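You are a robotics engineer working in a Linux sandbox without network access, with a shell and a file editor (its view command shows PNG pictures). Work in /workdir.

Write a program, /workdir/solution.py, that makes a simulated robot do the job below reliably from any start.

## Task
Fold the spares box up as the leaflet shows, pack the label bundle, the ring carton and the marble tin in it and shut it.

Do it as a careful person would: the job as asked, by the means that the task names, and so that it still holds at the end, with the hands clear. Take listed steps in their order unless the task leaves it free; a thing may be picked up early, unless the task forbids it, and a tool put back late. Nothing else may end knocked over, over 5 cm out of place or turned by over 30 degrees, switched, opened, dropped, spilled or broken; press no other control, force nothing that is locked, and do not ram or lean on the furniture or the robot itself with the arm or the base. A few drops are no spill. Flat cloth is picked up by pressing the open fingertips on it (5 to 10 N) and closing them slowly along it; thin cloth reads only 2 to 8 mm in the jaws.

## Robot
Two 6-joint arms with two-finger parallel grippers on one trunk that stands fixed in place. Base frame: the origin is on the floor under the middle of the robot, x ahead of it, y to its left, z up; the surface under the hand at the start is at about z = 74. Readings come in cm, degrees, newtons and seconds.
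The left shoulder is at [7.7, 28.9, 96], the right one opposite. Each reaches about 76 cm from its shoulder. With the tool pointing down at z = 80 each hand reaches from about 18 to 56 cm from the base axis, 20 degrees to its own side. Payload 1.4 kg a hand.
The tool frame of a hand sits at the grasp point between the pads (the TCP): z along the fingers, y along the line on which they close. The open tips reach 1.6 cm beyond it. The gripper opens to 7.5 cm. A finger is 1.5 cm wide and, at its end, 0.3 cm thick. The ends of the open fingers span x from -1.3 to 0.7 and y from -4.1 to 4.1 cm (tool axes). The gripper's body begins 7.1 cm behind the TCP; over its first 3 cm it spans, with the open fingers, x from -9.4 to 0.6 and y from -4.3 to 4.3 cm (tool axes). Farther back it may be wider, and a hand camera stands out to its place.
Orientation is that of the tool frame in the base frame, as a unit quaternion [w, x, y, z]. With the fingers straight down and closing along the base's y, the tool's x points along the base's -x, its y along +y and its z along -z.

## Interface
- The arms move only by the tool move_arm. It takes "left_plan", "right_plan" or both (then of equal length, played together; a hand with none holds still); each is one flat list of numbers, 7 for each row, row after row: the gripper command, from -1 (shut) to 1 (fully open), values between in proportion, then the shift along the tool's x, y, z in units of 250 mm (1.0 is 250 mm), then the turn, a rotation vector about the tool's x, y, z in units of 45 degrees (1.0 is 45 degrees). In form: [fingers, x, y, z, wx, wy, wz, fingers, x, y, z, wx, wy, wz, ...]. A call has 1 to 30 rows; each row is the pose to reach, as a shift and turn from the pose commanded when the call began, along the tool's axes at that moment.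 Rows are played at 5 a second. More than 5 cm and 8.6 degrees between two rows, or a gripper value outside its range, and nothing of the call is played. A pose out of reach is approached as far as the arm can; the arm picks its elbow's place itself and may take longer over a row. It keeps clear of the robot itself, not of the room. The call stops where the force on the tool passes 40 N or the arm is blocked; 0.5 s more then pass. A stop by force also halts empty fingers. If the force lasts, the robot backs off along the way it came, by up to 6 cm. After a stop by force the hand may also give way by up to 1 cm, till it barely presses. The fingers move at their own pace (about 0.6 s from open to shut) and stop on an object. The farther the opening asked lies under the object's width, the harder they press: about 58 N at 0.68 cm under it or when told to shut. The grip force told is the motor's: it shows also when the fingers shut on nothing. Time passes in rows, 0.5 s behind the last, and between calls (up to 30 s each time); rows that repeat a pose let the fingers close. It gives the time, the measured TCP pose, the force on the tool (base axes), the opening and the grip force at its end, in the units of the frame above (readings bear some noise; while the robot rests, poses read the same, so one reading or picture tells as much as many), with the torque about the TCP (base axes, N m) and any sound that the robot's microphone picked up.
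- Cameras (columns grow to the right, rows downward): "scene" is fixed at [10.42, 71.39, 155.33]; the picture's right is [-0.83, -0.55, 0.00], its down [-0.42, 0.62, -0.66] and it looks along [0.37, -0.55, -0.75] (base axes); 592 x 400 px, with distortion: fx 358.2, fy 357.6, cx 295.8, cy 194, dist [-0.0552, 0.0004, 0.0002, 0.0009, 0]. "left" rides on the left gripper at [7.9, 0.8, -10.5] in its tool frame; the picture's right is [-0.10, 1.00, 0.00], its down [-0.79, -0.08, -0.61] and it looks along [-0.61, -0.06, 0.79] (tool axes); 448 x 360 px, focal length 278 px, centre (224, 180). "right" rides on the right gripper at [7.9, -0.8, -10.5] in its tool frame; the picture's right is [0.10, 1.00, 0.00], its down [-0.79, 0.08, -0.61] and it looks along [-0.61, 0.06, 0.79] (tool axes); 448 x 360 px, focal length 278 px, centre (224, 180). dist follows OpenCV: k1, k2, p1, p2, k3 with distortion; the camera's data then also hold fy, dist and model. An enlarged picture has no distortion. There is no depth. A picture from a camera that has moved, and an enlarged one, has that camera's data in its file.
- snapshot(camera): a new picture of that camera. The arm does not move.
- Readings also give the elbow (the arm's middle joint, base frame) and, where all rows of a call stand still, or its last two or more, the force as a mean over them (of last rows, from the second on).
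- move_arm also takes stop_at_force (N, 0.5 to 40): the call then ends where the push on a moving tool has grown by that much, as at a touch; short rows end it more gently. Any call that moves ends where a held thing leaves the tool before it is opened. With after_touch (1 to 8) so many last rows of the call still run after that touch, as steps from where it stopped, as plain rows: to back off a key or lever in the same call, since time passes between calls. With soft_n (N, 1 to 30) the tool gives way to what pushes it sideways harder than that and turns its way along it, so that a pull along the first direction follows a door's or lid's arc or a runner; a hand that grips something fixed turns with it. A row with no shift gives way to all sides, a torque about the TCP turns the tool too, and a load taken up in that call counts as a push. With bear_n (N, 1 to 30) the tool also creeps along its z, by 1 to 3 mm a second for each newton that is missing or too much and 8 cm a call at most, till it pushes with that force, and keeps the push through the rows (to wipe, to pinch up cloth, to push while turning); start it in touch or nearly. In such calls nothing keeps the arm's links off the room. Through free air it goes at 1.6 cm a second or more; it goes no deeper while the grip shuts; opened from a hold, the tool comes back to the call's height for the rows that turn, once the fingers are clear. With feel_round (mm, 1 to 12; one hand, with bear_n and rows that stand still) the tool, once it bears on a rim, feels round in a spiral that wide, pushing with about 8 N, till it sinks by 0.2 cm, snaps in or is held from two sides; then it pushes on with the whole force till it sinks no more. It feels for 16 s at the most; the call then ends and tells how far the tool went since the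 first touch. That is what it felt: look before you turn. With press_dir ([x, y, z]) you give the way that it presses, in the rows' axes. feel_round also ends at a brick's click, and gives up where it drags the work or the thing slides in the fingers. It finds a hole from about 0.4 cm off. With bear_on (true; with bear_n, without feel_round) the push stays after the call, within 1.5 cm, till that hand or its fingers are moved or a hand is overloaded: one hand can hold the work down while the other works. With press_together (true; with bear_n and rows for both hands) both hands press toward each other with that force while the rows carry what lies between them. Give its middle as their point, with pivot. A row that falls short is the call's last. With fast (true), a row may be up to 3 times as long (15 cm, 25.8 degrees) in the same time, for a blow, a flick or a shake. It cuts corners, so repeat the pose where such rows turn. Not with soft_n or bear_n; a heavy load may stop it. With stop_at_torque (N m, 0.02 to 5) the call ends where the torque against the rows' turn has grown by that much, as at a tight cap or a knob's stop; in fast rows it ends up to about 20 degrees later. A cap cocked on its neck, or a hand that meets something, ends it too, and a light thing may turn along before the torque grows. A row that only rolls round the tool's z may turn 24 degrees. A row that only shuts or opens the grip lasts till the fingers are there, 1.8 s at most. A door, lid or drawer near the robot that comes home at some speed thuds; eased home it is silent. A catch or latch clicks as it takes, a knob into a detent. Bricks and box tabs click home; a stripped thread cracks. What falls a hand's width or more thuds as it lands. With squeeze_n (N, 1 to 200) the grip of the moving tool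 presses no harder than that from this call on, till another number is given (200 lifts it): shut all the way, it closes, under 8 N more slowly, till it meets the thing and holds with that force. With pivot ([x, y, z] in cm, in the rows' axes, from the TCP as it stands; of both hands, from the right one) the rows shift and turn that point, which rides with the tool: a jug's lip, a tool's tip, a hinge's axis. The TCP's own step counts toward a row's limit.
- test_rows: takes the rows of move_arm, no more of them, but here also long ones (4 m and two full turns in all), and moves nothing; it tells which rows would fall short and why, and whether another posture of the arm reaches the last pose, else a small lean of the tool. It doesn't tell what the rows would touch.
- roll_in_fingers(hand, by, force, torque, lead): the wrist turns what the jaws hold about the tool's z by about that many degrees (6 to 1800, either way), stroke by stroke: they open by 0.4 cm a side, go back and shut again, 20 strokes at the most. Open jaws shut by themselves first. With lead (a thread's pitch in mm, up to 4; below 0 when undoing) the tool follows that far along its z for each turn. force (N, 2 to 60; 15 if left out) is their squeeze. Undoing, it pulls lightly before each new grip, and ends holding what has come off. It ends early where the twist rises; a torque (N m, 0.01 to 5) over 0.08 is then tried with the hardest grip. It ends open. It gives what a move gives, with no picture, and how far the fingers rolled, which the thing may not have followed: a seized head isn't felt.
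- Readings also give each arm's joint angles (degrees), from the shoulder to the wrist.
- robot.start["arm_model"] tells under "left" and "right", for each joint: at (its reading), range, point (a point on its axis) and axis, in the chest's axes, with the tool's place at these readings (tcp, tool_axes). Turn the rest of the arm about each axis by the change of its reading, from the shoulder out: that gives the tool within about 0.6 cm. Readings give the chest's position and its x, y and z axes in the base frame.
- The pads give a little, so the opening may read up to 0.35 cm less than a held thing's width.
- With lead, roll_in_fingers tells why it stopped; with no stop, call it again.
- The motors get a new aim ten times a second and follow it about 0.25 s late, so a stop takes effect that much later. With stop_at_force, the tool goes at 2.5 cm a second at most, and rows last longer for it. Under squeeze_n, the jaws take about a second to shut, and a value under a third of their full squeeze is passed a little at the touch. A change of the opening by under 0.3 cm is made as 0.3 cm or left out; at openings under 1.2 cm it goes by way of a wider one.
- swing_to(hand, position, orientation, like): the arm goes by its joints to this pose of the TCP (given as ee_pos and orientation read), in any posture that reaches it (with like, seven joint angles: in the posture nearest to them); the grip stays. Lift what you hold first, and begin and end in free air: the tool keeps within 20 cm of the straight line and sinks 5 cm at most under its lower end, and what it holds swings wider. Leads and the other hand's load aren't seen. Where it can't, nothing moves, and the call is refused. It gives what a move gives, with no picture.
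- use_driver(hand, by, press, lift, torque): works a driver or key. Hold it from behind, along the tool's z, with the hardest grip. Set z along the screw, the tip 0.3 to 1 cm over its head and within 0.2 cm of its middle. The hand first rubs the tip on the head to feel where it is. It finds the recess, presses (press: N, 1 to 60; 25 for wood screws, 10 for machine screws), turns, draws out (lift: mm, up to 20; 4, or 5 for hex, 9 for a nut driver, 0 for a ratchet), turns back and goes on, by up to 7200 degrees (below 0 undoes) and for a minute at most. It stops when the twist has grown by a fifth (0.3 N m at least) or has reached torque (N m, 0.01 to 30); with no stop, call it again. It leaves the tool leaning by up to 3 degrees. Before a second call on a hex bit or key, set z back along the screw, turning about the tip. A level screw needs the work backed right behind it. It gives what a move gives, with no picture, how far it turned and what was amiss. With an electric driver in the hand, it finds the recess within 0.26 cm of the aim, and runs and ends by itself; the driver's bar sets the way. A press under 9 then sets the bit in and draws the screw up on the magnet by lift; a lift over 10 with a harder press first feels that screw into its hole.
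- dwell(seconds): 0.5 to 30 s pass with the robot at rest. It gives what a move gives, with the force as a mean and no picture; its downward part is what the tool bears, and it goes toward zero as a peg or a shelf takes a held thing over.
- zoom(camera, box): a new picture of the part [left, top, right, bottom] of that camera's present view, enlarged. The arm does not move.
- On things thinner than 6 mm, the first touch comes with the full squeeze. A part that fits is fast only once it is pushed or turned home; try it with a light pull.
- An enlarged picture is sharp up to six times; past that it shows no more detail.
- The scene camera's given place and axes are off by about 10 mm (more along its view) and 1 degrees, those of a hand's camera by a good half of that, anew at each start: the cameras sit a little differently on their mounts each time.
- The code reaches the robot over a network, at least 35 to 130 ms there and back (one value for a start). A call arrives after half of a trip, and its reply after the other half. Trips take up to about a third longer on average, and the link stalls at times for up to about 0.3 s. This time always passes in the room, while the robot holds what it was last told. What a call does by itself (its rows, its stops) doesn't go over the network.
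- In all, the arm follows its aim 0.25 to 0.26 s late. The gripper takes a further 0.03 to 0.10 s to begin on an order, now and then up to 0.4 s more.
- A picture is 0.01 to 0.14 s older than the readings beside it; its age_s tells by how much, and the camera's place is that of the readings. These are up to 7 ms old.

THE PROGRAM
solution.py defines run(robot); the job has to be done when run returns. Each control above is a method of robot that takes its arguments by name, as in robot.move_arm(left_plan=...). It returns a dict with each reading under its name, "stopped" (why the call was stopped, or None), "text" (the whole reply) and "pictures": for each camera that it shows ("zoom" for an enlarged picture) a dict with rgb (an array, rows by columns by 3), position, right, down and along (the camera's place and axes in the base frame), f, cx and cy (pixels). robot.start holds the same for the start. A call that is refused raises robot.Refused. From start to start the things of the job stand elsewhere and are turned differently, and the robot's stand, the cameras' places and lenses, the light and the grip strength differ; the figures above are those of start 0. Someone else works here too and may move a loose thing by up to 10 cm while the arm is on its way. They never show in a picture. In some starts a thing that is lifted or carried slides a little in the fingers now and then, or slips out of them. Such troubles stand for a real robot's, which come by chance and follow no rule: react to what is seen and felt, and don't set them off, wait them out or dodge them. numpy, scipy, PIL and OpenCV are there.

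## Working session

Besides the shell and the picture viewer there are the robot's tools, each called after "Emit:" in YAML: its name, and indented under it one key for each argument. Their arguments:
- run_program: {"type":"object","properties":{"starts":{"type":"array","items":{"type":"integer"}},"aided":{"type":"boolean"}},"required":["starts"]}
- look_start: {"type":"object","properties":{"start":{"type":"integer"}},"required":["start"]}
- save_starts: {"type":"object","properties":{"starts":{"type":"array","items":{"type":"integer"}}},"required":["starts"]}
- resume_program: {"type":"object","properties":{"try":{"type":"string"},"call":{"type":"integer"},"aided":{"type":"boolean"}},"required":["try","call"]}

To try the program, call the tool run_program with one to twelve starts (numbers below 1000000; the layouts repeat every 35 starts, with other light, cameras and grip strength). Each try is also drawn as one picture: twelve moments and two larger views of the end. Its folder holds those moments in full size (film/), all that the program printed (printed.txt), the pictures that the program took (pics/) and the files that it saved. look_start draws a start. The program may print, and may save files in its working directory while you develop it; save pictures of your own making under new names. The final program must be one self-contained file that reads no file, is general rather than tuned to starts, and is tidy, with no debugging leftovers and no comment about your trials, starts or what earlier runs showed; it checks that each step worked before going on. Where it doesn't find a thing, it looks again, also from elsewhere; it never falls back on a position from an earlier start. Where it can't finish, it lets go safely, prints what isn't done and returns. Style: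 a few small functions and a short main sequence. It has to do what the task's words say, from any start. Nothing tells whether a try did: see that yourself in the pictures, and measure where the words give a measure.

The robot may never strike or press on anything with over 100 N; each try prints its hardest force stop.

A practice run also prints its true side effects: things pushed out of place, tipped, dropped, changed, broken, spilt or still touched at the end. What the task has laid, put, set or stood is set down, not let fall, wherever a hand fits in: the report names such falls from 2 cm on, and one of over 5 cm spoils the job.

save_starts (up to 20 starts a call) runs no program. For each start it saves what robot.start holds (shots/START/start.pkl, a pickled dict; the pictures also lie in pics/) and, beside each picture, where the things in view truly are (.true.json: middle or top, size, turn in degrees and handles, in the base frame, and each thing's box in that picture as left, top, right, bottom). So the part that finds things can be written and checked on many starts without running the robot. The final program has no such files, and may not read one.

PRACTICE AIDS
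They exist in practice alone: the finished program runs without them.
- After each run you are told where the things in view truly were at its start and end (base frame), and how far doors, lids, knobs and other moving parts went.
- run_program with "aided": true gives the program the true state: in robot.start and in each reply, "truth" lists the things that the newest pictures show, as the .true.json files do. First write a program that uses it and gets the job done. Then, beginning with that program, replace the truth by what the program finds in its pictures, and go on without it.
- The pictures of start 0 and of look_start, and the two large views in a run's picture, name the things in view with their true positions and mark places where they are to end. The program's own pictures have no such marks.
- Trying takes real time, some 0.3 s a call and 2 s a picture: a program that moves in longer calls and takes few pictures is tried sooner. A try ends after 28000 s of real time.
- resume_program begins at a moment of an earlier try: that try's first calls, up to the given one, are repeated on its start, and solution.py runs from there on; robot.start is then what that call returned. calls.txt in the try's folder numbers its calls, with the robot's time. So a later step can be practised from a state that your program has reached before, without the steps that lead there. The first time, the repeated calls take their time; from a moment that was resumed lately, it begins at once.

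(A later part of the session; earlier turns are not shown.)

```bash
cd /workdir; cat parts/2_vis.py parts/4z_survey.py
```

```text
# ---------------------------------------------------------------- the box's shape

CARD = 0.27
Panel = namedtuple("Panel", "parent hinge axis corners")


def both(corners):
    """Complete the corners of a panel that is symmetric about the box's middle line."""
    return corners + [(-x, y) for x, y in reversed(corners)]


def box_panels():
    """The blank's panels in flat box coordinates, each after its parent; -1 is the near side."""
    panels = {
        "floor": Panel(None, (0, 0), (1, 0), both([(10.15, -7.9), (10.15, 7.9)])),
        "front": Panel("floor", (0, -7.9), (-1, 0), both([(10.2, -13.23), (10.2, -7.9)])),
        "top": Panel("front", (0, -13.23), (-1, 0), both([(9.95, -13.92), (9.95, -13.23)])),
        "inner": Panel("top", (0, -13.92), (-1, 0), both(
            [(3.9, -19.1), (4.1, -19.4), (7.1, -19.4), (7.3, -19.1), (9.7, -19.1), (9.93, -13.92)])),
        "back": Panel("floor", (0, 7.9), (1, 0), both([(10.1, 7.9), (10.1, 13.19)])),
        "lid": Panel("back", (0, 13.19), (1, 0), both([(9.7, 13.19), (9.7, 27.92)])),
        "flap": Panel("lid", (0, 27.92), (1, 0), both([(9.3, 27.92), (8.3, 32.35)])),
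    }
    ear = [(10.4, 7.57), (15.3, 7.57), (15.3, 11.5), (14.3, 13.45), (10.4, 13.45)]
    wing = [(9.7, 13.7), (11.3, 14.6), (12.8, 16.3), (14.15, 18.6), (14.15, 25.4), (9.7, 27.2)]
    for s in (-1, 1):
        side = [(10.15, -7.57), (15.45, -7.57), (15.45, 7.57), (10.15, 7.57)]
        panels["side", s] = Panel("floor", (s * 10.15, 0), (0, -s), [(s * x, y) for x, y in side][::s])
        panels["wing", s] = Panel("lid", (s * 9.7, 0), (0, -s), [(s * x, y) for x, y in wing][::s])
        for e in (-1, 1):
            panels["ear", s, e] = Panel(("side", s), (0, e * 7.57), (e, 0), [(s * x, e * y) for x, y in ear][::s * e])
    return panels


PANELS = box_panels()


def folded(angles):
    """For each panel, the frame that takes its flat coordinates to where these hinge angles put it."""
    frames = {None: Frame()}
    turns = turn([angles.get(name, 0) * np.array([*panel.axis, 0.0]) for name, panel in PANELS.items()])
    for (name, panel), R in zip(PANELS.items(), turns):
        pivot = np.array([*panel.hinge, CARD / 2])
        frames[name] = frames[panel.parent] @ Frame(R, pivot - R @ pivot)
    return np.array([frames[name].R for name in PANELS]), np.array([frames[name].t for name in PANELS])


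def bounds(corners):
    """The eight lines (outward normal, offset) that bound a panel, taken as convex."""
    hull = cv2.convexHull(np.float32(corners))[:, 0]
    sides = np.roll(hull, -1, axis=0) - hull
    outward = np.c_[sides[:, 1], -sides[:, 0]] / np.linalg.norm(sides, axis=1)[:, None]
    return np.resize(np.c_[outward, (hull * outward).sum(1)], (8, 3)).T


BOUNDS = np.array([bounds(panel.corners) for panel in PANELS.values()])


def within(points, margin=0.0):
    """For each panel, which flat points lie in it when it is grown by a margin."""
    return (points[..., :2] @ BOUNDS[:, :2] - BOUNDS[:, 2:]).max(-1) < margin


def panel_edges(step=0.5):
    """Points along the cut edges and creases: their panel, the panel beyond (-1 for none), flat place and outward normal."""
    found = []
    for number, panel in enumerate(PANELS.values()):
        corners = np.array(panel.corners)
        for a, b in zip(corners, np.roll(corners, -1, axis=0)):
            length = np.linalg.norm(b - a)
            count, normal = round(length / step), np.array([b[1] - a[1], a[0] - b[0]]) / length
            found += [(number, *(a + (b - a) * (k + 0.5) / count), CARD / 2, *normal, 0) for k in range(count if length > 0.5 else 0)]
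    owners, points, normals = np.array(found)[:, 0].astype(int), np.array(found)[:, 1:4], np.array(found)[:, 4:]
    beyond = within(points + 0.05 * normals) & (np.arange(len(PANELS))[:, None] != owners)
    beyond = np.where(beyond.any(0), beyond.argmax(0), -1)
    return [part[beyond < owners] for part in (owners, beyond, points, normals)]


EDGE_PANEL, EDGE_BEYOND, EDGE_POINT, EDGE_NORMAL = panel_edges()


def place_points(frames, owners, points):
    return np.einsum("nij,nj->ni", frames[0][owners], points) + frames[1][owners]


def from_panels(frames, point):
    """A point of the box frame in each panel's flat coordinates."""
    return np.einsum("pji,pj->pi", frames[0], point - frames[1])


def card_depth(frames, eye, points, margin=0.0):
    """Where rays from the eye through points first meet the card: 1 is at the point, infinity nowhere."""
    start, rays = from_panels(frames, eye)[:, None], (points - eye) @ frames[0]
    share = (CARD / 2 - start[..., 2]) / np.where(abs(rays[..., 2]) < 1e-6, 1e-6, rays[..., 2])
    return np.where((share > 0) & within(start + share[..., None] * rays, margin), share, np.inf).min(0)


# ---------------------------------------------------------------- pictures

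def stated_camera(picture):
    return Frame(np.column_stack([picture["right"], picture["down"], picture["along"]]), picture["position"])


def pixels(picture, points):
    """Where points, given in the camera's frame, show in its picture."""
    x, y = (points[..., k] / np.maximum(points[..., 2], 0.1) for k in (0, 1))
    if "dist" in picture:
        k1, k2, p1, p2, k3 = picture["dist"]
        r = np.minimum(x * x + y * y, 2)
        gain = 1 + r * (k1 + r * (k2 + r * k3))
        x, y = x * gain + 2 * p1 * x * y + p2 * (r + 2 * x * x), y * gain + p1 * (r + 2 * y * y) + 2 * p2 * x * y
    return np.stack([picture["f"] * x + picture["cx"], picture.get("fy", picture["f"]) * y + picture["cy"]], -1)


def sample(image, at, border=cv2.BORDER_CONSTANT):
    at = at.astype(np.float32)
    return cv2.remap(image, at[..., 0], at[..., 1], cv2.INTER_LINEAR, borderMode=border)


def blurred(image, blur):
    return cv2.GaussianBlur(np.float32(image), (0, 0), blur)


def brightness(picture):
    """The picture's log brightness, less its greyness, so that the card stands out from whatever lies behind it."""
    rgb = blurred(picture["rgb"], 0.8)
    return np.log(np.maximum(rgb[..., 0] + 0.5 * rgb[..., 1] - 0.8 * rgb[..., 2], 0) + 8)


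def brown_parts(picture):
    """Where the picture is brown, as card and table are, and not grey, as the robot is."""
    rgb = blurred(picture["rgb"], 0.8) + 4
    return cv2.erode(np.float32((rgb[..., 0] - rgb[..., 2]) / (rgb[..., 0] + rgb[..., 2]) > 0.13), np.ones((3, 3)))


FINGER_HULL = np.array([(x, y, z) for x, z, thick in ((0.7, 1.7, 0.5), (-1.3, 1.7, 0.5), (0.7, -5.5, 2.5), (-9.6, -5.5, 2.5))
                        for y in (0, thick)])


def past_fingers(picture, mount, width):
    """Where a hand's picture isn't taken up by the hand itself."""
    clear = np.ones(picture["rgb"].shape[:2], np.float32)
    clear[int(0.75 * len(clear)):] = 0
    for s in (-1, 1):
        corners = pixels(picture, mount.inv((FINGER_HULL + (0, width / 2, 0)) * (1, s, 1)))
        cv2.fillConvexPoly(clear, cv2.convexHull(np.int32(corners)), 0)
    return cv2.erode(clear, np.ones((11, 11)))


def slopes(light, usable, blur, floor):
    """The direction in which the brightness grows, weakened where it hardly changes."""
    slope = np.dstack(np.gradient(blurred(light, blur)))
    return (slope * (usable / (np.linalg.norm(slope, axis=-1) + floor))[..., None]).astype(np.float32)


def rim(frames, eye):
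    """The cut edges that the eye sees against the table: their panels, flat points and flat outward normals."""
    eyes = from_panels(frames, eye)[EDGE_PANEL] - EDGE_POINT
    facing = np.sign(eyes[:, 2]) * np.where((eyes * EDGE_NORMAL).sum(1) > 0, -1, 1)
    points = EDGE_POINT + np.outer(facing, UP) * CARD / 2
    free = np.isinf(card_depth(frames, eye, place_points(frames, EDGE_PANEL, EDGE_POINT + 0.45 * EDGE_NORMAL)))
    return EDGE_PANEL[free], points[free], EDGE_NORMAL[free]


def search_blank(picture, camera):
    """The place of the flat blank that fits the picture best, and how well (0 to 1)."""
    scale, half = 1.5, 57
    x, y = np.meshgrid(np.arange(-10, 100, 1 / scale), np.arange(-45, 75, 1 / scale), indexing="ij")
    at = pixels(picture, camera.inv(np.dstack([x, y, np.full_like(x, TABLE)])))
    slope = slopes(sample(brightness(picture), at, cv2.BORDER_REPLICATE), sample(brown_parts(picture), at), 0.8, 0.06)
    _, points, normals = rim(folded({}), 100 * UP)
    found = []
    for yaw in range(-180, 180, 3):
        stencil, R = np.zeros((2 * half + 1, 2 * half + 1, 2), np.float32), turn(yaw * UP)
        cells = np.round(points @ R.T * scale).astype(int) + half
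        np.add.at(stencil, (cells[:, 0], cells[:, 1]), -(normals @ R.T)[:, :2])
        score = sum(cv2.filter2D(slope[..., k], -1, stencil[..., k], borderType=cv2.BORDER_CONSTANT) for k in (0, 1))
        found.append((score.max() / len(points), x.flat[score.argmax()], y.flat[score.argmax()], yaw))
    score, *place = max(found)
    return on_table(*place), score


def nudged(frame, change):
    return Frame(turn(change[3:6]) @ frame.R, frame.t + change[:3])


def in_picture(picture, camera, frames, edges):
    """Pixels of edge points and the outward normals there."""
    owners, points, normals = edges
    at, on, out = (pixels(picture, camera.inv(place_points(frames, owners, points + 0.1 * shift)))
                   for shift in (0, np.cross(UP, normals), normals))
    across = (on - at)[:, ::-1] * (1, -1)
    across /= np.linalg.norm(across, axis=1, keepdims=True) + 1e-9
    return at, across * np.sign(((out - at) * across).sum(1))[:, None]


def edge_offsets(light, clear, at, across, reach):
    """How far along each normal the picture falls from bright to dark, and where it clearly does."""
    steps = np.arange(-reach - 2, reach + 2.1, 0.5)
    lines = at[:, None] + steps[:, None] * across[:, None]
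    values, usable, steps = sample(light, lines), sample(clear, lines) > 0.9, steps[2:-2]
    fall = np.where(usable[:, :-4] & usable[:, 4:], values[:, :-4] - values[:, 4:], 0)
    best = (fall * (1 - 0.5 * (steps / (reach + 1)) ** 2))[:, 1:-1].argmax(1) + 1
    a, b, c = (fall[np.arange(len(best)), best + k] for k in (-1, 0, 1))
    return steps[best] + 0.25 * np.clip((a - c) / np.minimum(a - 2 * b + c, -1e-6), -2, 2), (b > 0.07) & (a > 0) & (c > 0)


def aim_camera(picture, camera, sweep=10):
    """Turn a roughly known camera (box frame) till the flat blank's outline lies on the picture's edges."""
    slope = slopes(brightness(picture), picture["clear"], 3, 0.02)[..., ::-1].copy()
    frames = folded({})
    edges = [part[::2] for part in rim(frames, camera.t)]
    swings = [(i, j) for i in range(-sweep, sweep + 1) for j in range(-sweep, sweep + 1)]
    found = []
    for twist in range(-8, 9, 2):
        R = camera.R @ turn([(i, j, twist) for i, j in swings])
        across = in_picture(picture, Frame(camera.R @ turn(twist * UP), camera.t), frames, edges)[1]
        score = -(sample(slope, pixels(picture, (edges[1] - camera.t) @ R)) * across).sum((1, 2))
        found.append((score.max(), R[score.argmax()]))
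    return Frame(max(found, key=lambda item: item[0])[1], camera.t)


def fit_edges(picture, model, spread, reaches):
    """Fit the numbers that model turns into (camera in the box frame, panel frames) to the picture's edges.

    They are expected near zero, within spread. Gives them, their information matrix and the matched points' panels.
    """
    light, x, prior = brightness(picture), np.zeros(len(spread)), np.diag(1.0 / np.square(spread))
    for reach in reaches:
        camera, frames = model(x)
        edges = rim(frames, camera.t)
        at, across = in_picture(picture, camera, frames, edges)
        offset, clear = edge_offsets(light, picture["clear"], at, across, reach)
        owners, points, target, across = edges[0][clear], edges[1][clear], ((at * across).sum(1) + offset)[clear], across[clear]

        def miss(x):
            camera, frames = model(x)
            return (pixels(picture, camera.inv(place_points(frames, owners, points))) * across).sum(1) - target

        error = miss(x)
        slope = np.array([(miss(x + 0.01 * step) - error) / 0.01 for step in np.eye(len(x))]).T
        change = np.zeros(len(x))
        for _ in range(5):
            weight = 0.25 / (1 + ((error + slope @ change) / (reach / 3)) ** 2) ** 2
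            information = (slope.T * weight) @ slope
            change = -np.linalg.solve(information + prior, (slope.T * weight) @ error + prior @ x)
        x = x + change
    return x, information, owners[abs(miss(x)) < 1.5]


def fingertip_pixels(pictures):
    """Where the two open fingertips show: they stay grey while the brown ground behind them changes."""
    rgb = np.array([picture["rgb"] for picture in pictures], np.float32)
    tint = blurred(np.percentile(rgb[..., 0] - rgb[..., 2], 70, axis=0), 0.7)
    tips = []
    for columns in (slice(85, 205), slice(240, 360)):
        part = tint[95:215, columns]
        grey = part < (np.median(part[:15]) + np.percentile(part, 3)) / 2.4
        labels = cv2.connectedComponents(grey.astype(np.uint8))[1]
        rows, cols = np.nonzero(labels == np.bincount(labels[-1][labels[-1] > 0]).argmax())
        tips.append((cols[rows < rows.min() + 5].mean() + columns.start, rows.min() + 95))
    return np.array(tips)


# ---------------------------------------------------------------- measuring the half-folded box

class View:
    """A hand's picture as maps of how clear its edges are and which way they run, blurred more and less."""

    def __init__(self, picture):
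        rgb = blurred(picture["rgb"], 0.9)
        paper = (rgb[..., 2] > 0.86 * rgb[..., 1]) & (rgb[..., 1] > 1.3 * np.median(rgb[..., 1]))
        usable = picture["clear"] * (1 - 0.7 * cv2.dilate(np.float32(paper), np.ones((9, 9))))
        down, across = np.gradient(np.log(rgb + 12), axis=(0, 1))
        doubled = ((across + 1j * down) ** 2).mean(-1)
        doubled /= abs(doubled) + 0.03 ** 2
        layers = np.float32(np.dstack([doubled.real, doubled.imag]))
        self.picture, self.camera = picture, picture["camera"]
        self.maps = {blur: np.dstack([gain * (blurred(layers * usable[..., None], blur) - blurred(layers * usable[..., None], blur + 5)), usable])
                     for blur, gain in ((FINE, 1.6), (COARSE, 4.0))}

    def expected_edges(self, box, angles, frames, blur):
        """Short pieces (from, to; box frame) of the edges that this view should show, weighted so that no line counts twice."""
        camera, bends = box.inv @ self.camera, np.array([angles.get(name, 0) for name in PANELS])
        ends = np.array([place_points(frames, EDGE_PANEL, EDGE_POINT + k * np.cross(UP, EDGE_NORMAL)) for k in (0, 0.5)])
        weights = np.where(EDGE_BEYOND < 0, 1, np.interp(bends[EDGE_PANEL], (15, 45), (0, 1)))
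        at, ahead = np.complex64(pixels(self.picture, camera.inv(ends)) @ (1, 1j))
        shown = (weights > 0) & (abs(at - (224 + 135j)) < 270) & (card_depth(frames, camera.t, ends[0], -0.1) > 0.993)
        at, run, weights = at[shown], (ahead - at)[shown] + 1e-6, np.float32(weights[shown])
        apart = (at[:, None] - at) / run
        crowd = np.maximum(1 - abs(apart.real), 0) * np.maximum(1 - abs(apart.imag * run) / (2 * blur + 3.5), 0) @ weights
        return ends[0, shown], ends[1, shown], weights / np.maximum(crowd, 1)

    def support(self, edges, R, t, blur):
        """How many pixels of these edges the picture shows, for each place (R, t) of the box."""
        R, t = self.camera.R.T @ R, self.camera.inv(t)
        at, ahead = (pixels(self.picture, part @ R.swapaxes(-1, -2) + t[:, None]) for part in edges[:2])
        run, seen = (ahead - at) @ (1, 1j) + 1e-6, sample(self.maps[blur], at)
        return (-(seen[..., :2] @ (1, 1j) * run.conj() / run).real - 0.13 * seen[..., 2]) * abs(run) @ edges[2]


FINE, COARSE = 1.2, 4
RANGES = {"side": (-6, 97), "ear": (-45, 110), "wing": (-6, 112)}
NEXT_HINGE = {"front": "top", "top": "inner", "back": "lid"}


def possible(angles):
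    return all(np.clip(angle, *RANGES.get(name[0], (-6, 99))) == angle for name, angle in angles.items())


class Fit:
    """A guess at the box's place and hinge angles, to be improved against views of it."""

    def __init__(self, pictures, box, angles):
        self.views, self.box, self.angles, self.first = [View(picture) for picture in pictures], box, angles, angles

    def score(self, angles, blur, places=None):
        frames, places = folded(angles), places or (self.box.R[None], self.box.t[None])
        doubt = 0.8 * sum(min(abs(angle - self.first.get(name, 0)), 25) for name, angle in angles.items())
        return sum(view.support(view.expected_edges(self.box, angles, frames, blur), *places, blur) for view in self.views) - doubt

    def shift(self, reach, twist, count, blur):
        grid = np.stack(np.meshgrid(*[np.linspace(-1, 1, count)] * 2, np.linspace(-1, 1, count // 2 | 1)), -1).reshape(-1, 3)
        R, t = turn(np.outer(twist * grid[:, 2], UP)) @ self.box.R, self.box.t + grid * (reach, reach, 0)
        parts = np.array_split(np.arange(len(grid)), len(grid) // 2000 + 1)
        scores = np.concatenate([self.score(self.angles, blur, (R[part], t[part])) for part in parts])
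        best = np.argmax(scores - 40 * (blur == COARSE) * np.linalg.norm(grid, axis=1))
        self.box = Frame(R[best], t[best])

    def aim(self):
        """Let each camera turn a little, as its place is known only roughly."""
        swings = np.array([(i, j, 0) for i in range(-4, 5) for j in range(-4, 5)]) * 0.3
        for view in self.views:
            edges, stated = view.expected_edges(self.box, self.angles, folded(self.angles), FINE), view.picture["camera"]
            view.camera, turns = stated, stated.R @ turn(swings) @ stated.R.T
            scores = view.support(edges, turns @ self.box.R, turns @ (self.box.t - stated.t) + stated.t, FINE)
            view.camera = Frame(turns[np.argmax(scores - 20 * (swings ** 2).sum(1))].T @ stated.R, stated.t)

    def bend(self, changes, blur, *names):
        """Try these changes of a hinge's angle; a second hinge goes the other way."""
        guesses = [{**self.angles, **{name: self.angles.get(name, 0) + sign * change for name, sign in zip(names, (1, -1))}}
                   for change in changes]
        self.angles = max(filter(possible, guesses), key=lambda guess: self.score(guess, blur)[0], default=self.angles)

    def improve(self, worked, loose, reach):
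        self.shift(reach, min(2.5 * reach, 20), int(3.4 * reach) | 1, COARSE)
        self.shift(0.6, 2, 7, FINE)
        for name in worked:
            self.bend(np.arange(-120, 121, 4), COARSE, name)
        for changes, blur in ((np.arange(-15, 16, 3), COARSE), (np.arange(-4, 5), FINE)):
            for name in loose:
                self.bend(changes, blur, name)
                if name in NEXT_HINGE and name in worked:
                    self.bend(2 * changes, blur, name, NEXT_HINGE[name])
            self.shift(0.45, 1, 7, FINE)
            self.aim()
        self.merit = self.score(self.angles, FINE)[0]
        return self


def measure_box(bench, pictures, expected):
    """Update the box's place and hinge angles; the hinges in expected have been worked on and may stand anyhow."""
    loose = [name for name in PANELS if name in expected or (abs(bench.angles.get(name, 0)) > 3 and name not in bench.locked)]
    fits = []
    for reach in (4, 12):
        for guess in (expected, {})[:1 + bool(expected)]:
            fits.append(Fit(pictures, bench.box, {**bench.angles, **guess}).improve(expected, loose, reach))
            fits[-1].merit += 15 * (guess is expected)
        best = max(fits, key=lambda fit: fit.merit)
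        if best.merit > 450:
            break
    if best.merit < 250:
        raise Stuck("the box isn't made out in the pictures")
    bench.box, bench.angles = best.box, best.angles
    return best


def look_down(bench, arm, y):
    """The waypoint from which a hand's camera looks down on the box, from beyond its own end."""
    point, s = bench.box(0, y, 17), 1 if arm.side == "left" else -1
    return way(point, reaching(arm, point, bench.box.yaw + 180 - 80 * s, bearing(bench.box(6, y - 10 * s, 0) - point) if s > 0 else None, 16), 0, step=3)


def survey(bench, expected={}):
    """Look at the box with both hands' cameras, and update its place and hinge angles."""
    views = {bench.left: 33 if bench.box.t[1] < 9 else 18, bench.right: -14}
    bench.move_both({arm: arm.unwound([look_down(bench, arm, y)]) for arm, y in views.items()})
    measure_box(bench, [bench.look(arm) for arm in views], expected)
```

```bash
cd /workdir; cat parts/4_cal.py parts/6_lid.py; cat dev.py res.sh full.py brief.sh last.sh
```

```text
# ---------------------------------------------------------------- finding the blank and gauging the arms

FINGERTIPS = np.array([[0.55, -3.97, 1.4], [0.55, 3.97, 1.4]])
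PARKED = {"left": (31, 39, 91), "right": (31, -34, 91)}
GAUGE_VIEWS = {
    "left": [(50, 22, 81, 165, 30, -100), (33, 32, 81, 140, 35, 110), (31, 35, 84, 100, 25, -40), (31, 7, 84, 85, 30, -70),
             (32, -2, 84, 125, 25, 40), (30, 15, 81, 200, 35, -140), (35, 18, 81, 245, 25, 60), (44, 35, 87, 270, 15, 110)],
    "right": [(49, -16, 88, 245, 25, 100), (42, 1, 82, 295, 25, 130), (30, -5, 80, 320, 35, 110), (29, -8, 83, 275, 25, 70),
              (36, -13, 83, 225, 25, 60), (34, 2, 82, 240, 30, 0), (40, 14, 80, 220, 30, 100), (31, 9, 85, 155, 10, 40)],
}


def park(bench, *arms):
    """Take the hands up and then back to their own sides."""
    routes = {}
    for arm in arms:
        tool, place = arm.goal.tool, np.array(PARKED[arm.side])
        routes[arm] = [way(np.r_[tool(0, 0, TIP)[:2], max(tool.t[2], 86)], tool.R, arm.goal.width),
                       way(place, pointing(bearing(place - SHOULDER[arm.side]) + 180), step=3)]
    bench.move_both(routes)


def sight(bench, arm, picture, sweep):
    """Where the picture of the flat blank puts the arm's camera in the box frame, and how firmly; None if unclear."""
    rough, frames = aim_camera(picture, bench.box.inv @ arm.camera, sweep), folded({})
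    x, information, matched = fit_edges(picture, lambda x: (nudged(rough, x), frames), [2] * 3 + [4] * 3, (14, 8, 5, 3, 3))
    if len(matched) < 60:
        return None
    doubt = np.linalg.inv(information + 1e-3 * np.eye(6)) + np.diag([0.08] * 3 + [0.15] * 3) ** 2
    return arm.joints, nudged(rough, x), np.linalg.cholesky(np.linalg.inv(doubt)).T


def solve_flaws(bench, arm, sights, pictures, box_spread):
    """Fit the arm's flaws and the box's place to these sights; gives the number of sights that agree."""
    tips = fingertip_pixels(pictures) if len(pictures) > 5 else None
    spread = np.r_[FLAW_SPREAD, box_spread * np.array([1, 1, 2])]

    def box_at(x):
        return on_table(*(bench.box.t[:2] + x[16:18]), bench.box.yaw + x[18])

    def misses(x):
        mount, parts = nudged(arm.mount, x[6:12]), []
        for joints, seen, weight in sights:
            camera = box_at(x).inv @ true_tool(arm.side, joints, x) @ mount
            parts.append(weight @ np.r_[camera.t - seen.t, turned(camera.R @ seen.R.T)])
        if tips is not None:
            parts.append(1.5 * (pixels(pictures[0], mount.inv(FINGERTIPS)) - tips).ravel())
        return np.concatenate(parts + [x / spread])

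    x = np.r_[arm.flaws, 0, 0, 0]
    for loss in ("soft_l1", "cauchy"):
        x = least_squares(misses, x, loss=loss, f_scale=1.5, x_scale=spread, ftol=1e-3).x
    agreeing = np.sum(np.abs(misses(x)[:6 * len(sights)]).reshape(-1, 6).max(1) < 8)
    arm.flaws, bench.box = x[:16], box_at(x)
    arm.goal = arm.goal._replace(tool=arm.tool)
    return agreeing


def gauge(bench, arm, box_spread):
    """Look at the flat blank from many sides to learn where the hand truly is; tells whether enough views agree."""
    sights, pictures, agreeing = [], [], 0
    for view in GAUGE_VIEWS[arm.side]:
        bench.move(arm, way(np.array(view[:3]), pointing(*view[3:])))
        pictures.append(bench.look(arm))
        seen = sight(bench, arm, pictures[-1], 10 if len(sights) < 3 else 5)
        if seen:
            sights.append(seen)
            agreeing = solve_flaws(bench, arm, sights, pictures, box_spread)
    park(bench, arm)
    return agreeing >= 5


def reaching(arm, point, roll=None, toward=None, least=0, margin=22):
    """An orientation with the least lean at which the arm reaches the point in comfort."""
    outward = bearing(point - SHOULDER[arm.side])
    for lean in range(least, 50, 3):
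        R = pointing(outward + 180 if roll is None else roll, lean, outward if toward is None else toward)
        if joints_for(arm.side, Frame(t=-arm.flaws[12:15]) @ way(point, R).tool)[2] > LOWEST[2] + margin:
            break
    return R


def view_blank(bench, arm, box_spread=2.5):
    """Look down on the flat blank; tells whether it lies about where expected."""
    point = bench.box(-3, 9, 17) if arm.side == "left" else bench.box(-3, -15, 15)
    point[0] = max(point[0], 31)
    bench.move(arm, way(point, reaching(arm, point, margin=35), step=3))
    picture = bench.look(arm)
    seen = sight(bench, arm, picture, 10)
    return seen is not None and solve_flaws(bench, arm, [seen], [picture], box_spread) == 1


def find_blank(bench):
    pictures = bench.robot.start["pictures"]
    for attempt in range(3):
        guesses = [search_blank(picture, stated_camera(picture)) for picture in pictures.values()]
        for bench.box, score in sorted(guesses, key=lambda guess: -guess[1]):
            if score > 0.3 and abs(bench.box.yaw) < 70 and view_blank(bench, bench.left):
                return
        bench.move(bench.left, way(np.array([34 + 5 * attempt, 26 - 12 * attempt, 96]), pointing(180)))
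        pictures = {camera: bench.picture(camera) for camera in ("scene", "left")}
    raise Stuck("the box's blank wasn't found")


def slide(bench, spots, start, target, posture=reaching, press=7):
    """Slide something from one frame to another under the shut fingers, which press on spots of it (its own frame)."""
    places = [start.toward(target, share) for share in np.linspace(0, 1, 6)]

    def at(arm, place, height, push=(0, 0, 0), step=1.0):
        return way(place(spots[arm]) + height * UP, posture(arm, place(spots[arm]) + 4 * UP), 0, 0, push, step)

    bench.move_both({arm: [at(arm, start, 7, step=3), at(arm, start, 2, step=2), at(arm, start, 0, -4 * UP, 0.7)] for arm in spots})
    routes = {}
    for arm, spot in spots.items():
        level, shift = arm.tip()[2] - start(spot)[2], target(spot) - start(spot)
        push = press * (0.6 * shift / max(np.linalg.norm(shift), 1.0) - UP)
        routes[arm] = [at(arm, start, level, -press * UP)] + [at(arm, place, level, push) for place in places + places[-1:] * 2]
    bench.move_both(routes, in_step=True)
    bench.move_both({arm: [Way(arm.tool, 0, -2 * UP, 1), Way(Frame(t=8 * UP) @ arm.tool, 0, np.zeros(3), 2)] for arm in spots})


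def lay_out(bench, target):
    """Bring the flat blank to where both hands can work on it."""
    for attempt in range(4):
        if np.linalg.norm((bench.box.t - target.t) * (1, 0.5, 0)) < 0.8 and abs(bench.box.yaw - target.yaw) < 2.5:
            return
        slide(bench, {arm: (np.clip(1.2 * (32 - bench.box(0, y, 0)[0]), 0, 7.5), y, 0)
                      for arm, y in ((bench.left, 18), (bench.right, -16.3))}, bench.box, target)
        bench.box = target
        park(bench, bench.right)
        if not view_blank(bench, bench.left):
            raise Stuck("the blank was lost from sight")


# ---------------------------------------------------------------- the lid

def table_under_near_wing(bench):
    """Feel, beside the near wing, whether the table reaches so far."""
    point = bench.box(-12.4, 11, 0)
    R = reaching(bench.left, point, bench.box.yaw + 245)
    come_in(bench, bench.left, way(point + 9 * UP, R, 0), way(point + UP, R, 0), *[way(point - 1.5 * UP, R, 0, push=-2 * UP, step=0.6)] * 2)
    found = bench.left.tip()[2] > TABLE - 1.4
    let_go(bench, bench.left, height=9)
    return found


def loosen_wing(bench, s):
    """Hold a wing flat and tip the box up about its crease, so that the wing's edge stays off the table afterwards."""
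    hinge, right = hinge_frame(bench, ("wing", s), 0), bench.right

    def at(angle, width=0, rise=0.0, step=1.2):
        box = hinge @ Frame(turn((0, -angle, 0))) @ hinge.inv @ bench.box
        return way(box(1 - 3 * s, -7.55, 2.8 + rise), box.R @ pointing(180, 13 + 19 * s), width, step=step)

    come_in(bench, right, at(0, 4, 6, 2.5), at(0, 4))
    hold_down(bench, bench.left, (s * 10.7 + 0.3, 22), 180 - 90 * s, 16, 0)
    bench.grip(right, 200)
    bench.move(right, *map(at, (8, 16, 24, 32, 40, 44, 44, 44, 36, 28, 22)))
    let_go(bench, bench.left, height=12)
    bench.move(right, *map(at, (15, 8, 3, 0)))
    let_go(bench, right, height=9)


def fold_lid_panel(bench, name, end):
    """Fold a wing or the flap right over onto the lid, so that it springs back to a little past square."""
    holding, along, *working = {
        ("wing", -1): (((1, 19.5), 190, 15, 0, 38, 80, (-3, 1)), 23, -90, 5.2, 10),
        ("wing", 1): (((-4, 17.5), 350, 16, 0, 15, 65, (3, 1)), -19.7, 90, 4.5, 9),
        "flap": (((-3, 19.5), 150, 16, 0, 35, 80, (0, 4)), -3, -90, 4.2, 10)}[name]
    lever = Lever(bench, bench.left, name, along, 4.45, *working)
    bench.move(bench.left, lever.at(-3, 13, step=3, width=3))
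    hold_down(bench, bench.right, *holding)
    lever.loosen().fold(end)
    let_go(bench, bench.left, bench.right, height=11)


def on_lid(angle, length):
    """A place (inward, up from the back wall's hinge) on the lid when it has swung by this angle; the wall goes first."""
    return (0, CARD / 2) + 5.29 * slope(min(angle, 90)) + length * slope(angle)


def behind_lid(bench, angle, force=2.0, shift=(0, 0), step=1.2):
    """The waypoint at which the shut fingers hold the lid at this angle from outside."""
    hinge, stand_off = hinge_frame(bench, "back", 0), np.interp(angle, (20, 60, 90, 170), (3.0, 1.2, 0.3, CARD / 2))
    u, z = on_lid(angle, np.interp(angle, (20, 55, 90), (13.2, 12.2, 9.0))) - np.interp(angle, (135, 150), (0, 1.5)) * slope(angle) - stand_off * slope(angle + 90) + shift
    forward, up = force * slope(angle + 90)
    R = hinge.R @ pointing(-90, np.interp(angle, (60, 100, 150), (45, 32, 38)))
    return way(hinge(u, 0, z), R, 0, 0, hinge.R @ (forward, 0, up), step)


def on_flap(bench, angle, width=0.0, reach=2.3, step=1.2):
    """The waypoint at which the fingers pinch the folded flap when the lid has swung by this angle."""
    hinge, flap = hinge_frame(bench, "back", 0), angle + bench.angles["flap"]
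    u, z = on_lid(angle, 14.73) + reach * slope(flap)
    return way(hinge(u, 0, z), hinge.R @ pointing(-90, 90 - flap), width, step=step)


def raise_lid(bench):
    """Lift the lid by its flap, then stand it and the back wall up from behind, and let them spring back."""
    left, start = bench.left, max(bench.angles.get("back", 0) + bench.angles.get("lid", 0), 0)
    bench.move(left, on_flap(bench, start, 3.2, 9, 3))
    hold_down(bench, bench.right, (3, -1), 270, 16, 0, 28, 90, (0, 2))
    if start < 10:
        bench.move(left, on_flap(bench, start, 3.2))
        bench.grip(left, 30)
        bench.move(left, *[on_flap(bench, angle) for angle in (12, 24, 36, 48, 48, 36, 26, 20)])
        bench.move(left, *[on_flap(bench, 20, 3.5)] * 3, on_flap(bench, 20, 3.5, 7.5))
    bench.move(left, behind_lid(bench, 13, 0, (-8, 9), 2.5), behind_lid(bench, 13, 0, (-6, 0.5), 2), behind_lid(bench, 13, 0),
               *[behind_lid(bench, angle) for angle in (*range(20, 91, 10), 90)])
    bench.move(left, *[behind_lid(bench, angle, 0) for angle in (75, 60, 45)], behind_lid(bench, 45, 0, (-9, -1), 2), look_down(bench, left, 33))
    let_go(bench, bench.right)


def astride(bench, angle, flap, force=0.0, gap=0.0, shift=(0, 0), step=0.8):
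    """The waypoint at which the right hand has one finger on the lid and the other on its flap, at these angles."""
    hinge, inward = hinge_frame(bench, "back", 0), slope(angle + flap + 90)
    tip = on_lid(angle, 14.73) + 3.0 * slope(angle + flap) - (CARD / 2 + gap) * inward + shift
    span = on_lid(angle, np.interp(flap, (55, 105), (12.5, 10.8))) - CARD / 2 * slope(angle + 90) + shift - tip
    R = hinge.R @ turn((0, bearing(span * (-1, 1)), 0)) @ pointing(-90, 20, 90)
    forward, up = -force * slope(angle) - (0, 1.5 * (shift == (0, 0)))
    return way(hinge(tip[0], 0, tip[1]), R, np.linalg.norm(span), -1, hinge.R @ (forward, 0, up), step)


def backing(bench, force, shift=(0, 0), step=0.8):
    """The waypoint at which the left hand's shut fingers hold the back wall upright."""
    hinge = hinge_frame(bench, "back", 0)
    return way(hinge(shift[0] - 0.45, 0, 4.2 + shift[1]), hinge.R @ pointing(-90, 38), 0, 0, hinge.R @ (force, 0, -0.5 * force), step)


def pressing(bench, angle, force, step=0.8):
    hinge, (u, z) = hinge_frame(bench, "back", 0), on_lid(angle, 12.3) + (0, CARD / 2)
    return way(hinge(u, 0, z), hinge.R @ turn((0, 5, 0)) @ pointing(-90, 20, 90), 5.5, 1, -force * UP, step)


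def shut_lid(bench):
    left, right = bench.left, bench.right
    hold_down(bench, right, (10.5, -3.2, 5.45), 180, 10, 0, 43, 90)
    bench.move(left, behind_lid(bench, 40, 0, (-5, 5), 3), behind_lid(bench, 40, 0, (-3, 0), 2), *[behind_lid(bench, angle) for angle in range(40, 101, 10)])
    bench.move(left, *[behind_lid(bench, angle) for angle in (110, 120, 130, 138)])
    here = right.tool
    bench.move(right, Way(here, 0, np.zeros(3), 0.5), Way(Frame(t=bench.box.R @ (1, -3, 3)) @ here, 0, np.zeros(3), 1),
               Way(Frame(t=bench.box.R @ (0, -10, 8)) @ here, 0, np.zeros(3), 2))
    bench.move(left, *[behind_lid(bench, angle) for angle in (146, 152)])
    bench.move(right, astride(bench, 150, 50, 0, 1, (6, 1.5), 2), astride(bench, 150, 50, 0, 1, (1, 1.5), 1.5), astride(bench, 156, 50, 0, 0.3))
    bench.move(left, behind_lid(bench, 152, 0, (-1, 1.5)), backing(bench, 0, (-3, 4), 1.5), backing(bench, 0, (-3, 0.5), 1.5), backing(bench, 1))
    for angle, flap, force in ((156, 65, 2), (156, 80, 4), (157, 92, 5.5), (159, 104, 7), (163, 104, 7), (167, 102, 6)):
        bench.move_both({left: [backing(bench, force + 1)] * 2, right: [astride(bench, angle, flap, force)] * 2}, in_step=True)
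    bench.move_both({left: [backing(bench, 3)] * 2, right: [astride(bench, 167, 90, 0, 0.5), pressing(bench, 168, 2)]}, in_step=True)
    for angle, force in ((173, 4), (178, 6), (181, 8), (182, 12)):
        bench.move_both({left: [backing(bench, 3)] * 2, right: [pressing(bench, angle, force)] * 2}, in_step=True)
    bench.move_both({left: [backing(bench, 0), backing(bench, 0, (-2, 0))], right: [pressing(bench, 182, 8)] * 2}, in_step=True)
    bench.move(right, pressing(bench, 180, 0), pressing(bench, 172, 0))
    let_go(bench, left, right, height=14)
import sys,pickle,numpy as np,cv2,traceback,time
import core; from core import *
np.set_printoptions(precision=2,suppress=True,linewidth=200)
_log=open('log.txt','w')
def log(*a): print(*a,file=_log,flush=True)
def fm(v): return ','.join('%.1f'%x for x in v)
class D: truth={}; verbose=True; last=None; n0=0
def short(n): return ''.join(w[0] for w in n.split())+('d' if n=='lid' else '')
def tru(r):
    T={t['name'].replace('spares box ',''):t for t in r.get('truth',[])}
    if T: D.now=T; D.truth.update(T)
def angs():
    x=D.now.get('spares box'); s=f"[{fm(x['centre'][:2])} {x['yaw']:g}{' T%g'%x['tilt'] if x['tilt'] else ''}] " if x else ''
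    ch=[]
    for n,t in D.now.items():
        if 'now' in t and abs(t['now']-D.shown.get(n,0))>0.9: ch.append(short(n)+'=%.0f'%t['now']); D.shown[n]=t['now']
    if s==D.shown.get(0): s=''
    elif s: D.shown[0]=s
    return s+' '.join(ch)
D.shown={}; D.now={}
_take=Bench.take; _mb=Bench.move_both; _pic=Bench.picture; _wait=Bench.wait
def ideal(a):
    j=joints_for(a.side,a.goal.tool); return j-bent(j,a.flaws)
def take(b,r):
    tru(r); D.last=r; _take(b,r)
    for l in r['text'].split('\n'):
        if any(w in l.lower() for w in ('click','thud','sound','crack','heard')): log('SOUND',l[:150])
    if MOCK:
        for a in (b.left,b.right): a.joints=ideal(a)
    return r
def caller():
    f=sys._getframe(2)
    while f.f_code.co_name in ('move','work'): f=f.f_back
    return f.f_code.co_name[:9]
def mb(b,routes,**k):
    try: told=_mb(b,routes,**k)
    except Stuck as e: log('STUCK',str(e)[:200],[l[-110:] for l in D.last['text'].split('\n') if 'short' in l]); why(b,routes); raise
    if D.verbose and b.box is not None and caller() not in ('survey','park'):
        log(D.n0+b.robot._n,caller(),*[f"{a.side[0]} {fm(b.box.inv(a.tip()))} e{fm(b.box.R.T@(a.tip()-a.goal.tool(0,0,TIP)))} F{','.join('%.0f'%v for v in b.box.R.T@a.force)} w{a.width:.1f}" for a in routes],angs())
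    return told
D.rows={}; _plan=Arm.plan
def plan(a,rows): D.rows[a.side]=rows; return _plan(a,rows)
Arm.plan=plan
def why(b,routes):
    import re,coll; m=re.search(r'\(row (\d+): the arm would meet',D.last['text'])
    if not m: return
    P={a.side:(D.rows[a.side][int(m.group(1))-1] if a in routes else D.rows[a.side][-1])[0] for a in (b.left,b.right)}
    log('model gap',coll.dist(*[coll.parts(h,P[h].t,P[h].R,7.5) for h in P]),*[h[0]+' '+fm(P[h].t)+' j'+fm(joints_for(h,P[h])) for h in P])
def pic(b,c):
    r=b.robot.snapshot(camera=c); tru(r); p=r['pictures'][c]
    D.pics.append(dict(cam=c,pic=p,camera=getattr(b,c).camera if c!='scene' else None,box=b.box,angles=dict(b.angles),truth=dict(D.now),n=D.n0+b.robot._n,hands={a.side:(a.tool,a.width) for a in (b.left,b.right)}))
    x=angs()
    if x and D.verbose: log('  pic',x)
    return p
def wait(b,s):
    r=_wait(b,s)
    if D.verbose: log('wait',angs())
    return r
D.pics=[]
Bench.take=take; Bench.move_both=mb; Bench.picture=pic; Bench.wait=wait
def see(b,tag='',c=(0,0,3),r=20):
    p=D.scene; Y=stated_camera(p).inv(b.box(*c)); u,v=pixels(p,Y); w=p['f']*r/Y[2]
    x=b.robot.zoom(camera='scene',box=[int(max(0,u-w)),int(max(0,v-w*.67)),int(min(592,u+w)),int(min(400,v+w*.67))]); tru(x)
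    if not MOCK: D.pics.append(dict(cam='zoom',pic=x['pictures']['zoom'],box=b.box,angles=dict(b.angles),truth=dict(D.truth),n=D.n0+b.robot._n,hands={a.side:(a.tool,a.width) for a in (b.left,b.right)}))
    log('see',tag,angs())
def state(tag=''): log(tag,{short(n):round(t['now']) for n,t in D.truth.items() if abs(t.get('now',0))>.9})
def save(b,tag):
    r=b.robot; b.robot=None; n=D.n0+r._n; pickle.dump((b,D.scene,n,D.truth),open(f'ck_{tag}.pkl','wb')); b.robot=r; log('CK',tag,n)
def load(robot,path,call=None):
    b,D.scene,n,D.truth=pickle.load(open('/workdir/'+path,'rb')); b.robot=robot; b.stopped=None; b.clicks=getattr(b,"clicks",0); b.locked=getattr(b,"locked",()); D.n0=(call or n)-robot._n; b.take(robot.start); return b
def fresh(robot):
    D.scene=robot.start['pictures']['scene']; tru(robot.start); D.n0=-robot._n; return Bench(robot)
def truebox(b):
    t=D.truth['spares box']; return on_table(*t['centre'][:2],t['yaw'])
def guard(f):
    def run(robot):
        try: f(robot)
        except Exception: log(*[f'{f.name}:{f.lineno}' for f in traceback.extract_tb(sys.exc_info()[2])][1:],repr(sys.exc_info()[1])[:200])
        pickle.dump(D.pics,open('pics.pkl','wb'))
    return run
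def mockup(b):
    import os
    b.box=on_table(float(os.environ.get('XC',37.5)),float(os.environ.get('YC',15)),0); park(b,b.left,b.right)
    if not os.environ.get('FF'): core.STIFFNESS[:]=1e9
MOCK=sys.argv[0].endswith('mock.py')

NAMES={'front wall':'front','wall top':'top','inner wall':'inner','back wall':'back','lid':'lid'}
def tname(n):
    w=n.split(); sg=-1 if 'left' in w else 1
    if 'side' in w: return ('side',sg)
    if 'ear' in w: return ('ear',sg,-1 if 'front' in w else 1)
    if 'wing' in w: return ('wing',sg)
    if 'flap' in w: return 'flap'
    return NAMES.get(n)
def tangles(T=None): return {tname(n):t['now'] for n,t in (T or D.truth).items() if 'now' in t and tname(n)}
def cheat(b,tag=''):
    if MOCK: return
    see(b,tag)
    if not hasattr(b,'off'): b.off=b.box@truebox(b).inv; log('off',fm(b.box.t-truebox(b).t),b.box.yaw-truebox(b).yaw)
    b.box=b.off@truebox(b); b.angles=tangles()

def measure_cheat(b,pics):
    if MOCK: return
    for p in D.pics[-len(pics):]: p['survey']=True
    v=D.verbose; D.verbose=False; x=b.robot.zoom(camera='scene',box=[0,0,592,400]) if False else None
    if not hasattr(b,'off'): b.off=b.box@truebox(b).inv; log('off',fm(b.box.t-truebox(b).t),b.box.yaw-truebox(b).yaw)
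    b.box=b.off@truebox(b); b.angles=tangles(); D.now=dict(D.truth); D.verbose=v
    for p,q in zip(D.pics[-len(pics):],pics): p['true']=(b.box,dict(b.angles)); p['pic']=q
    D.shown=dict(D.seen); log(D.n0+b.robot._n,'survey',angs()); D.seen=dict(D.shown)
D.seen={}

def auto(robot,pattern):
    import glob
    def gap(p):
        b=pickle.load(open(p,'rb'))[0]
        return sum(np.abs(a.joints-joints_for(a.side,pose_in(robot.start,a.side))).sum() for a in (b.left,b.right))
    ps=sorted(glob.glob('/workdir/runs/'+pattern)); p=min(ps,key=gap); log('loaded',p[14:],'%.2f'%gap(p))
    b=load(robot,p[9:]); D.now=dict(D.truth); angs(); D.seen=dict(D.shown); return b

_ft=core.find_thing
def ft(p,t,tol):
    f=_ft(p,t,tol); x=D.now.get(t.name)
    log('  find',t.name[:5],fm([*f.t[:2],f.yaw]) if f else None,'true',fm([*x['centre'],x['yaw'],x['tilt']]) if x else None); return f
core.find_thing=ft
_fp=core.free_place
def fp(*a):
    f=_fp(*a); log('  target',fm(f.t[:2])); return f
core.free_place=fp

_measure=core.measure_box
def nm(k): return k if isinstance(k,str) else k[0][0]+''.join('-+'[v>0] for v in k[1:])
def measure_log(b,pics,expected):
    if MOCK: return
    prior=(b.box,dict(b.angles)); f=_measure(b,pics,expected)
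    for p,q in zip(D.pics[-len(pics):],pics): p['pic']=q; p['fit']=(b.box,dict(b.angles)); p['expected']=expected; p['locked']=b.locked
    if 'spares box' not in D.truth:
        log(D.n0+b.robot._n,'survey m%.0f'%f.merit,fm([*b.box.t[:2],b.box.yaw]),*['%s=%.0f'%(nm(k),v) for k,v in b.angles.items() if k in expected or abs(v-prior[1].get(k,0))>6]); return f
    if not hasattr(b,'off'): b.off=b.box@truebox(b).inv; log('off',fm(b.box.t-truebox(b).t),b.box.yaw-truebox(b).yaw)
    tb=b.off@truebox(b); ta=tangles(); t=D.truth['spares box']
    for p in D.pics[-len(pics):]: p['true']=(tb,ta)
    e=np.r_[tb.inv(b.box.t)[:2],b.box.yaw-tb.yaw]
    log(D.n0+b.robot._n,'survey m%.0f'%f.merit,fm([*b.box.t[:2],b.box.yaw]),*(['ERR',fm(e)] if max(abs(e)/(.6,.6,1.8))>1 else []),*(['T%g'%t['tilt']] if t['tilt'] else []),
        *['%s=%.0f(%+.0f)'%(nm(k),v,b.angles.get(k,0)-v) for k,v in ta.items() if (k in expected and not(k[0]=='ear' and v<0)) or abs(b.angles.get(k,0)-v)>8 or abs(v-D.prev.get(k,0))>15]); D.prev=ta
    return f
D.prev={}
core.measure_box=measure_log
_tried=core.tried
def tried_log(b,step,*a):
    ok=_tried(b,step,*a)
    if not ok: log('NOTE broken off')
    return ok
core.tried=tried_log
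def steps(b,first='set_up',last='shut_box'):
    names=[f.__name__ for f in STEPS.values()]
    for n in names[names.index(first):names.index(last)+1]:
        D.verbose=n!='set_up'; getattr(core,n)(b); save(b,n)
# res.sh PATTERN FIRST [LAST]
cat > /workdir/solution.py <<X
import sys; sys.path.insert(0,'/workdir')
from dev import *
@guard
def run(robot):
    b=auto(robot,'$1'); steps(b,'$2','${3:-shut_box}'); park(b,b.left,b.right); state()
X
import sys; sys.path.insert(0,'/workdir')
from dev import *
@guard
def run(robot):
    b=fresh(robot); steps(b); park(b,b.left,b.right); state()
# brief.sh N: key lines of the last N runs
for d in $(ls -d /workdir/runs/* | tail -${1:-1}); do echo "== $d"; grep -E "survey m|STUCK|SOUND|CK|Stuck|Error|^off|^ \{|NOTE|target" $d/log.txt | cut -c1-${2:-150} | sed 's/ survey//' | tr '\n' '|'; echo; cat $d/printed.txt | cut -c1-130; done
d=$(ls -d /workdir/runs/* | tail -1); cat $d/log.txt
if [ -n "$1" ]; then python3 /workdir/mont.py $1 $2 $(ls $d/pics/*.png | grep -v '/000_' | tail -n ${3:-12}); fi
```

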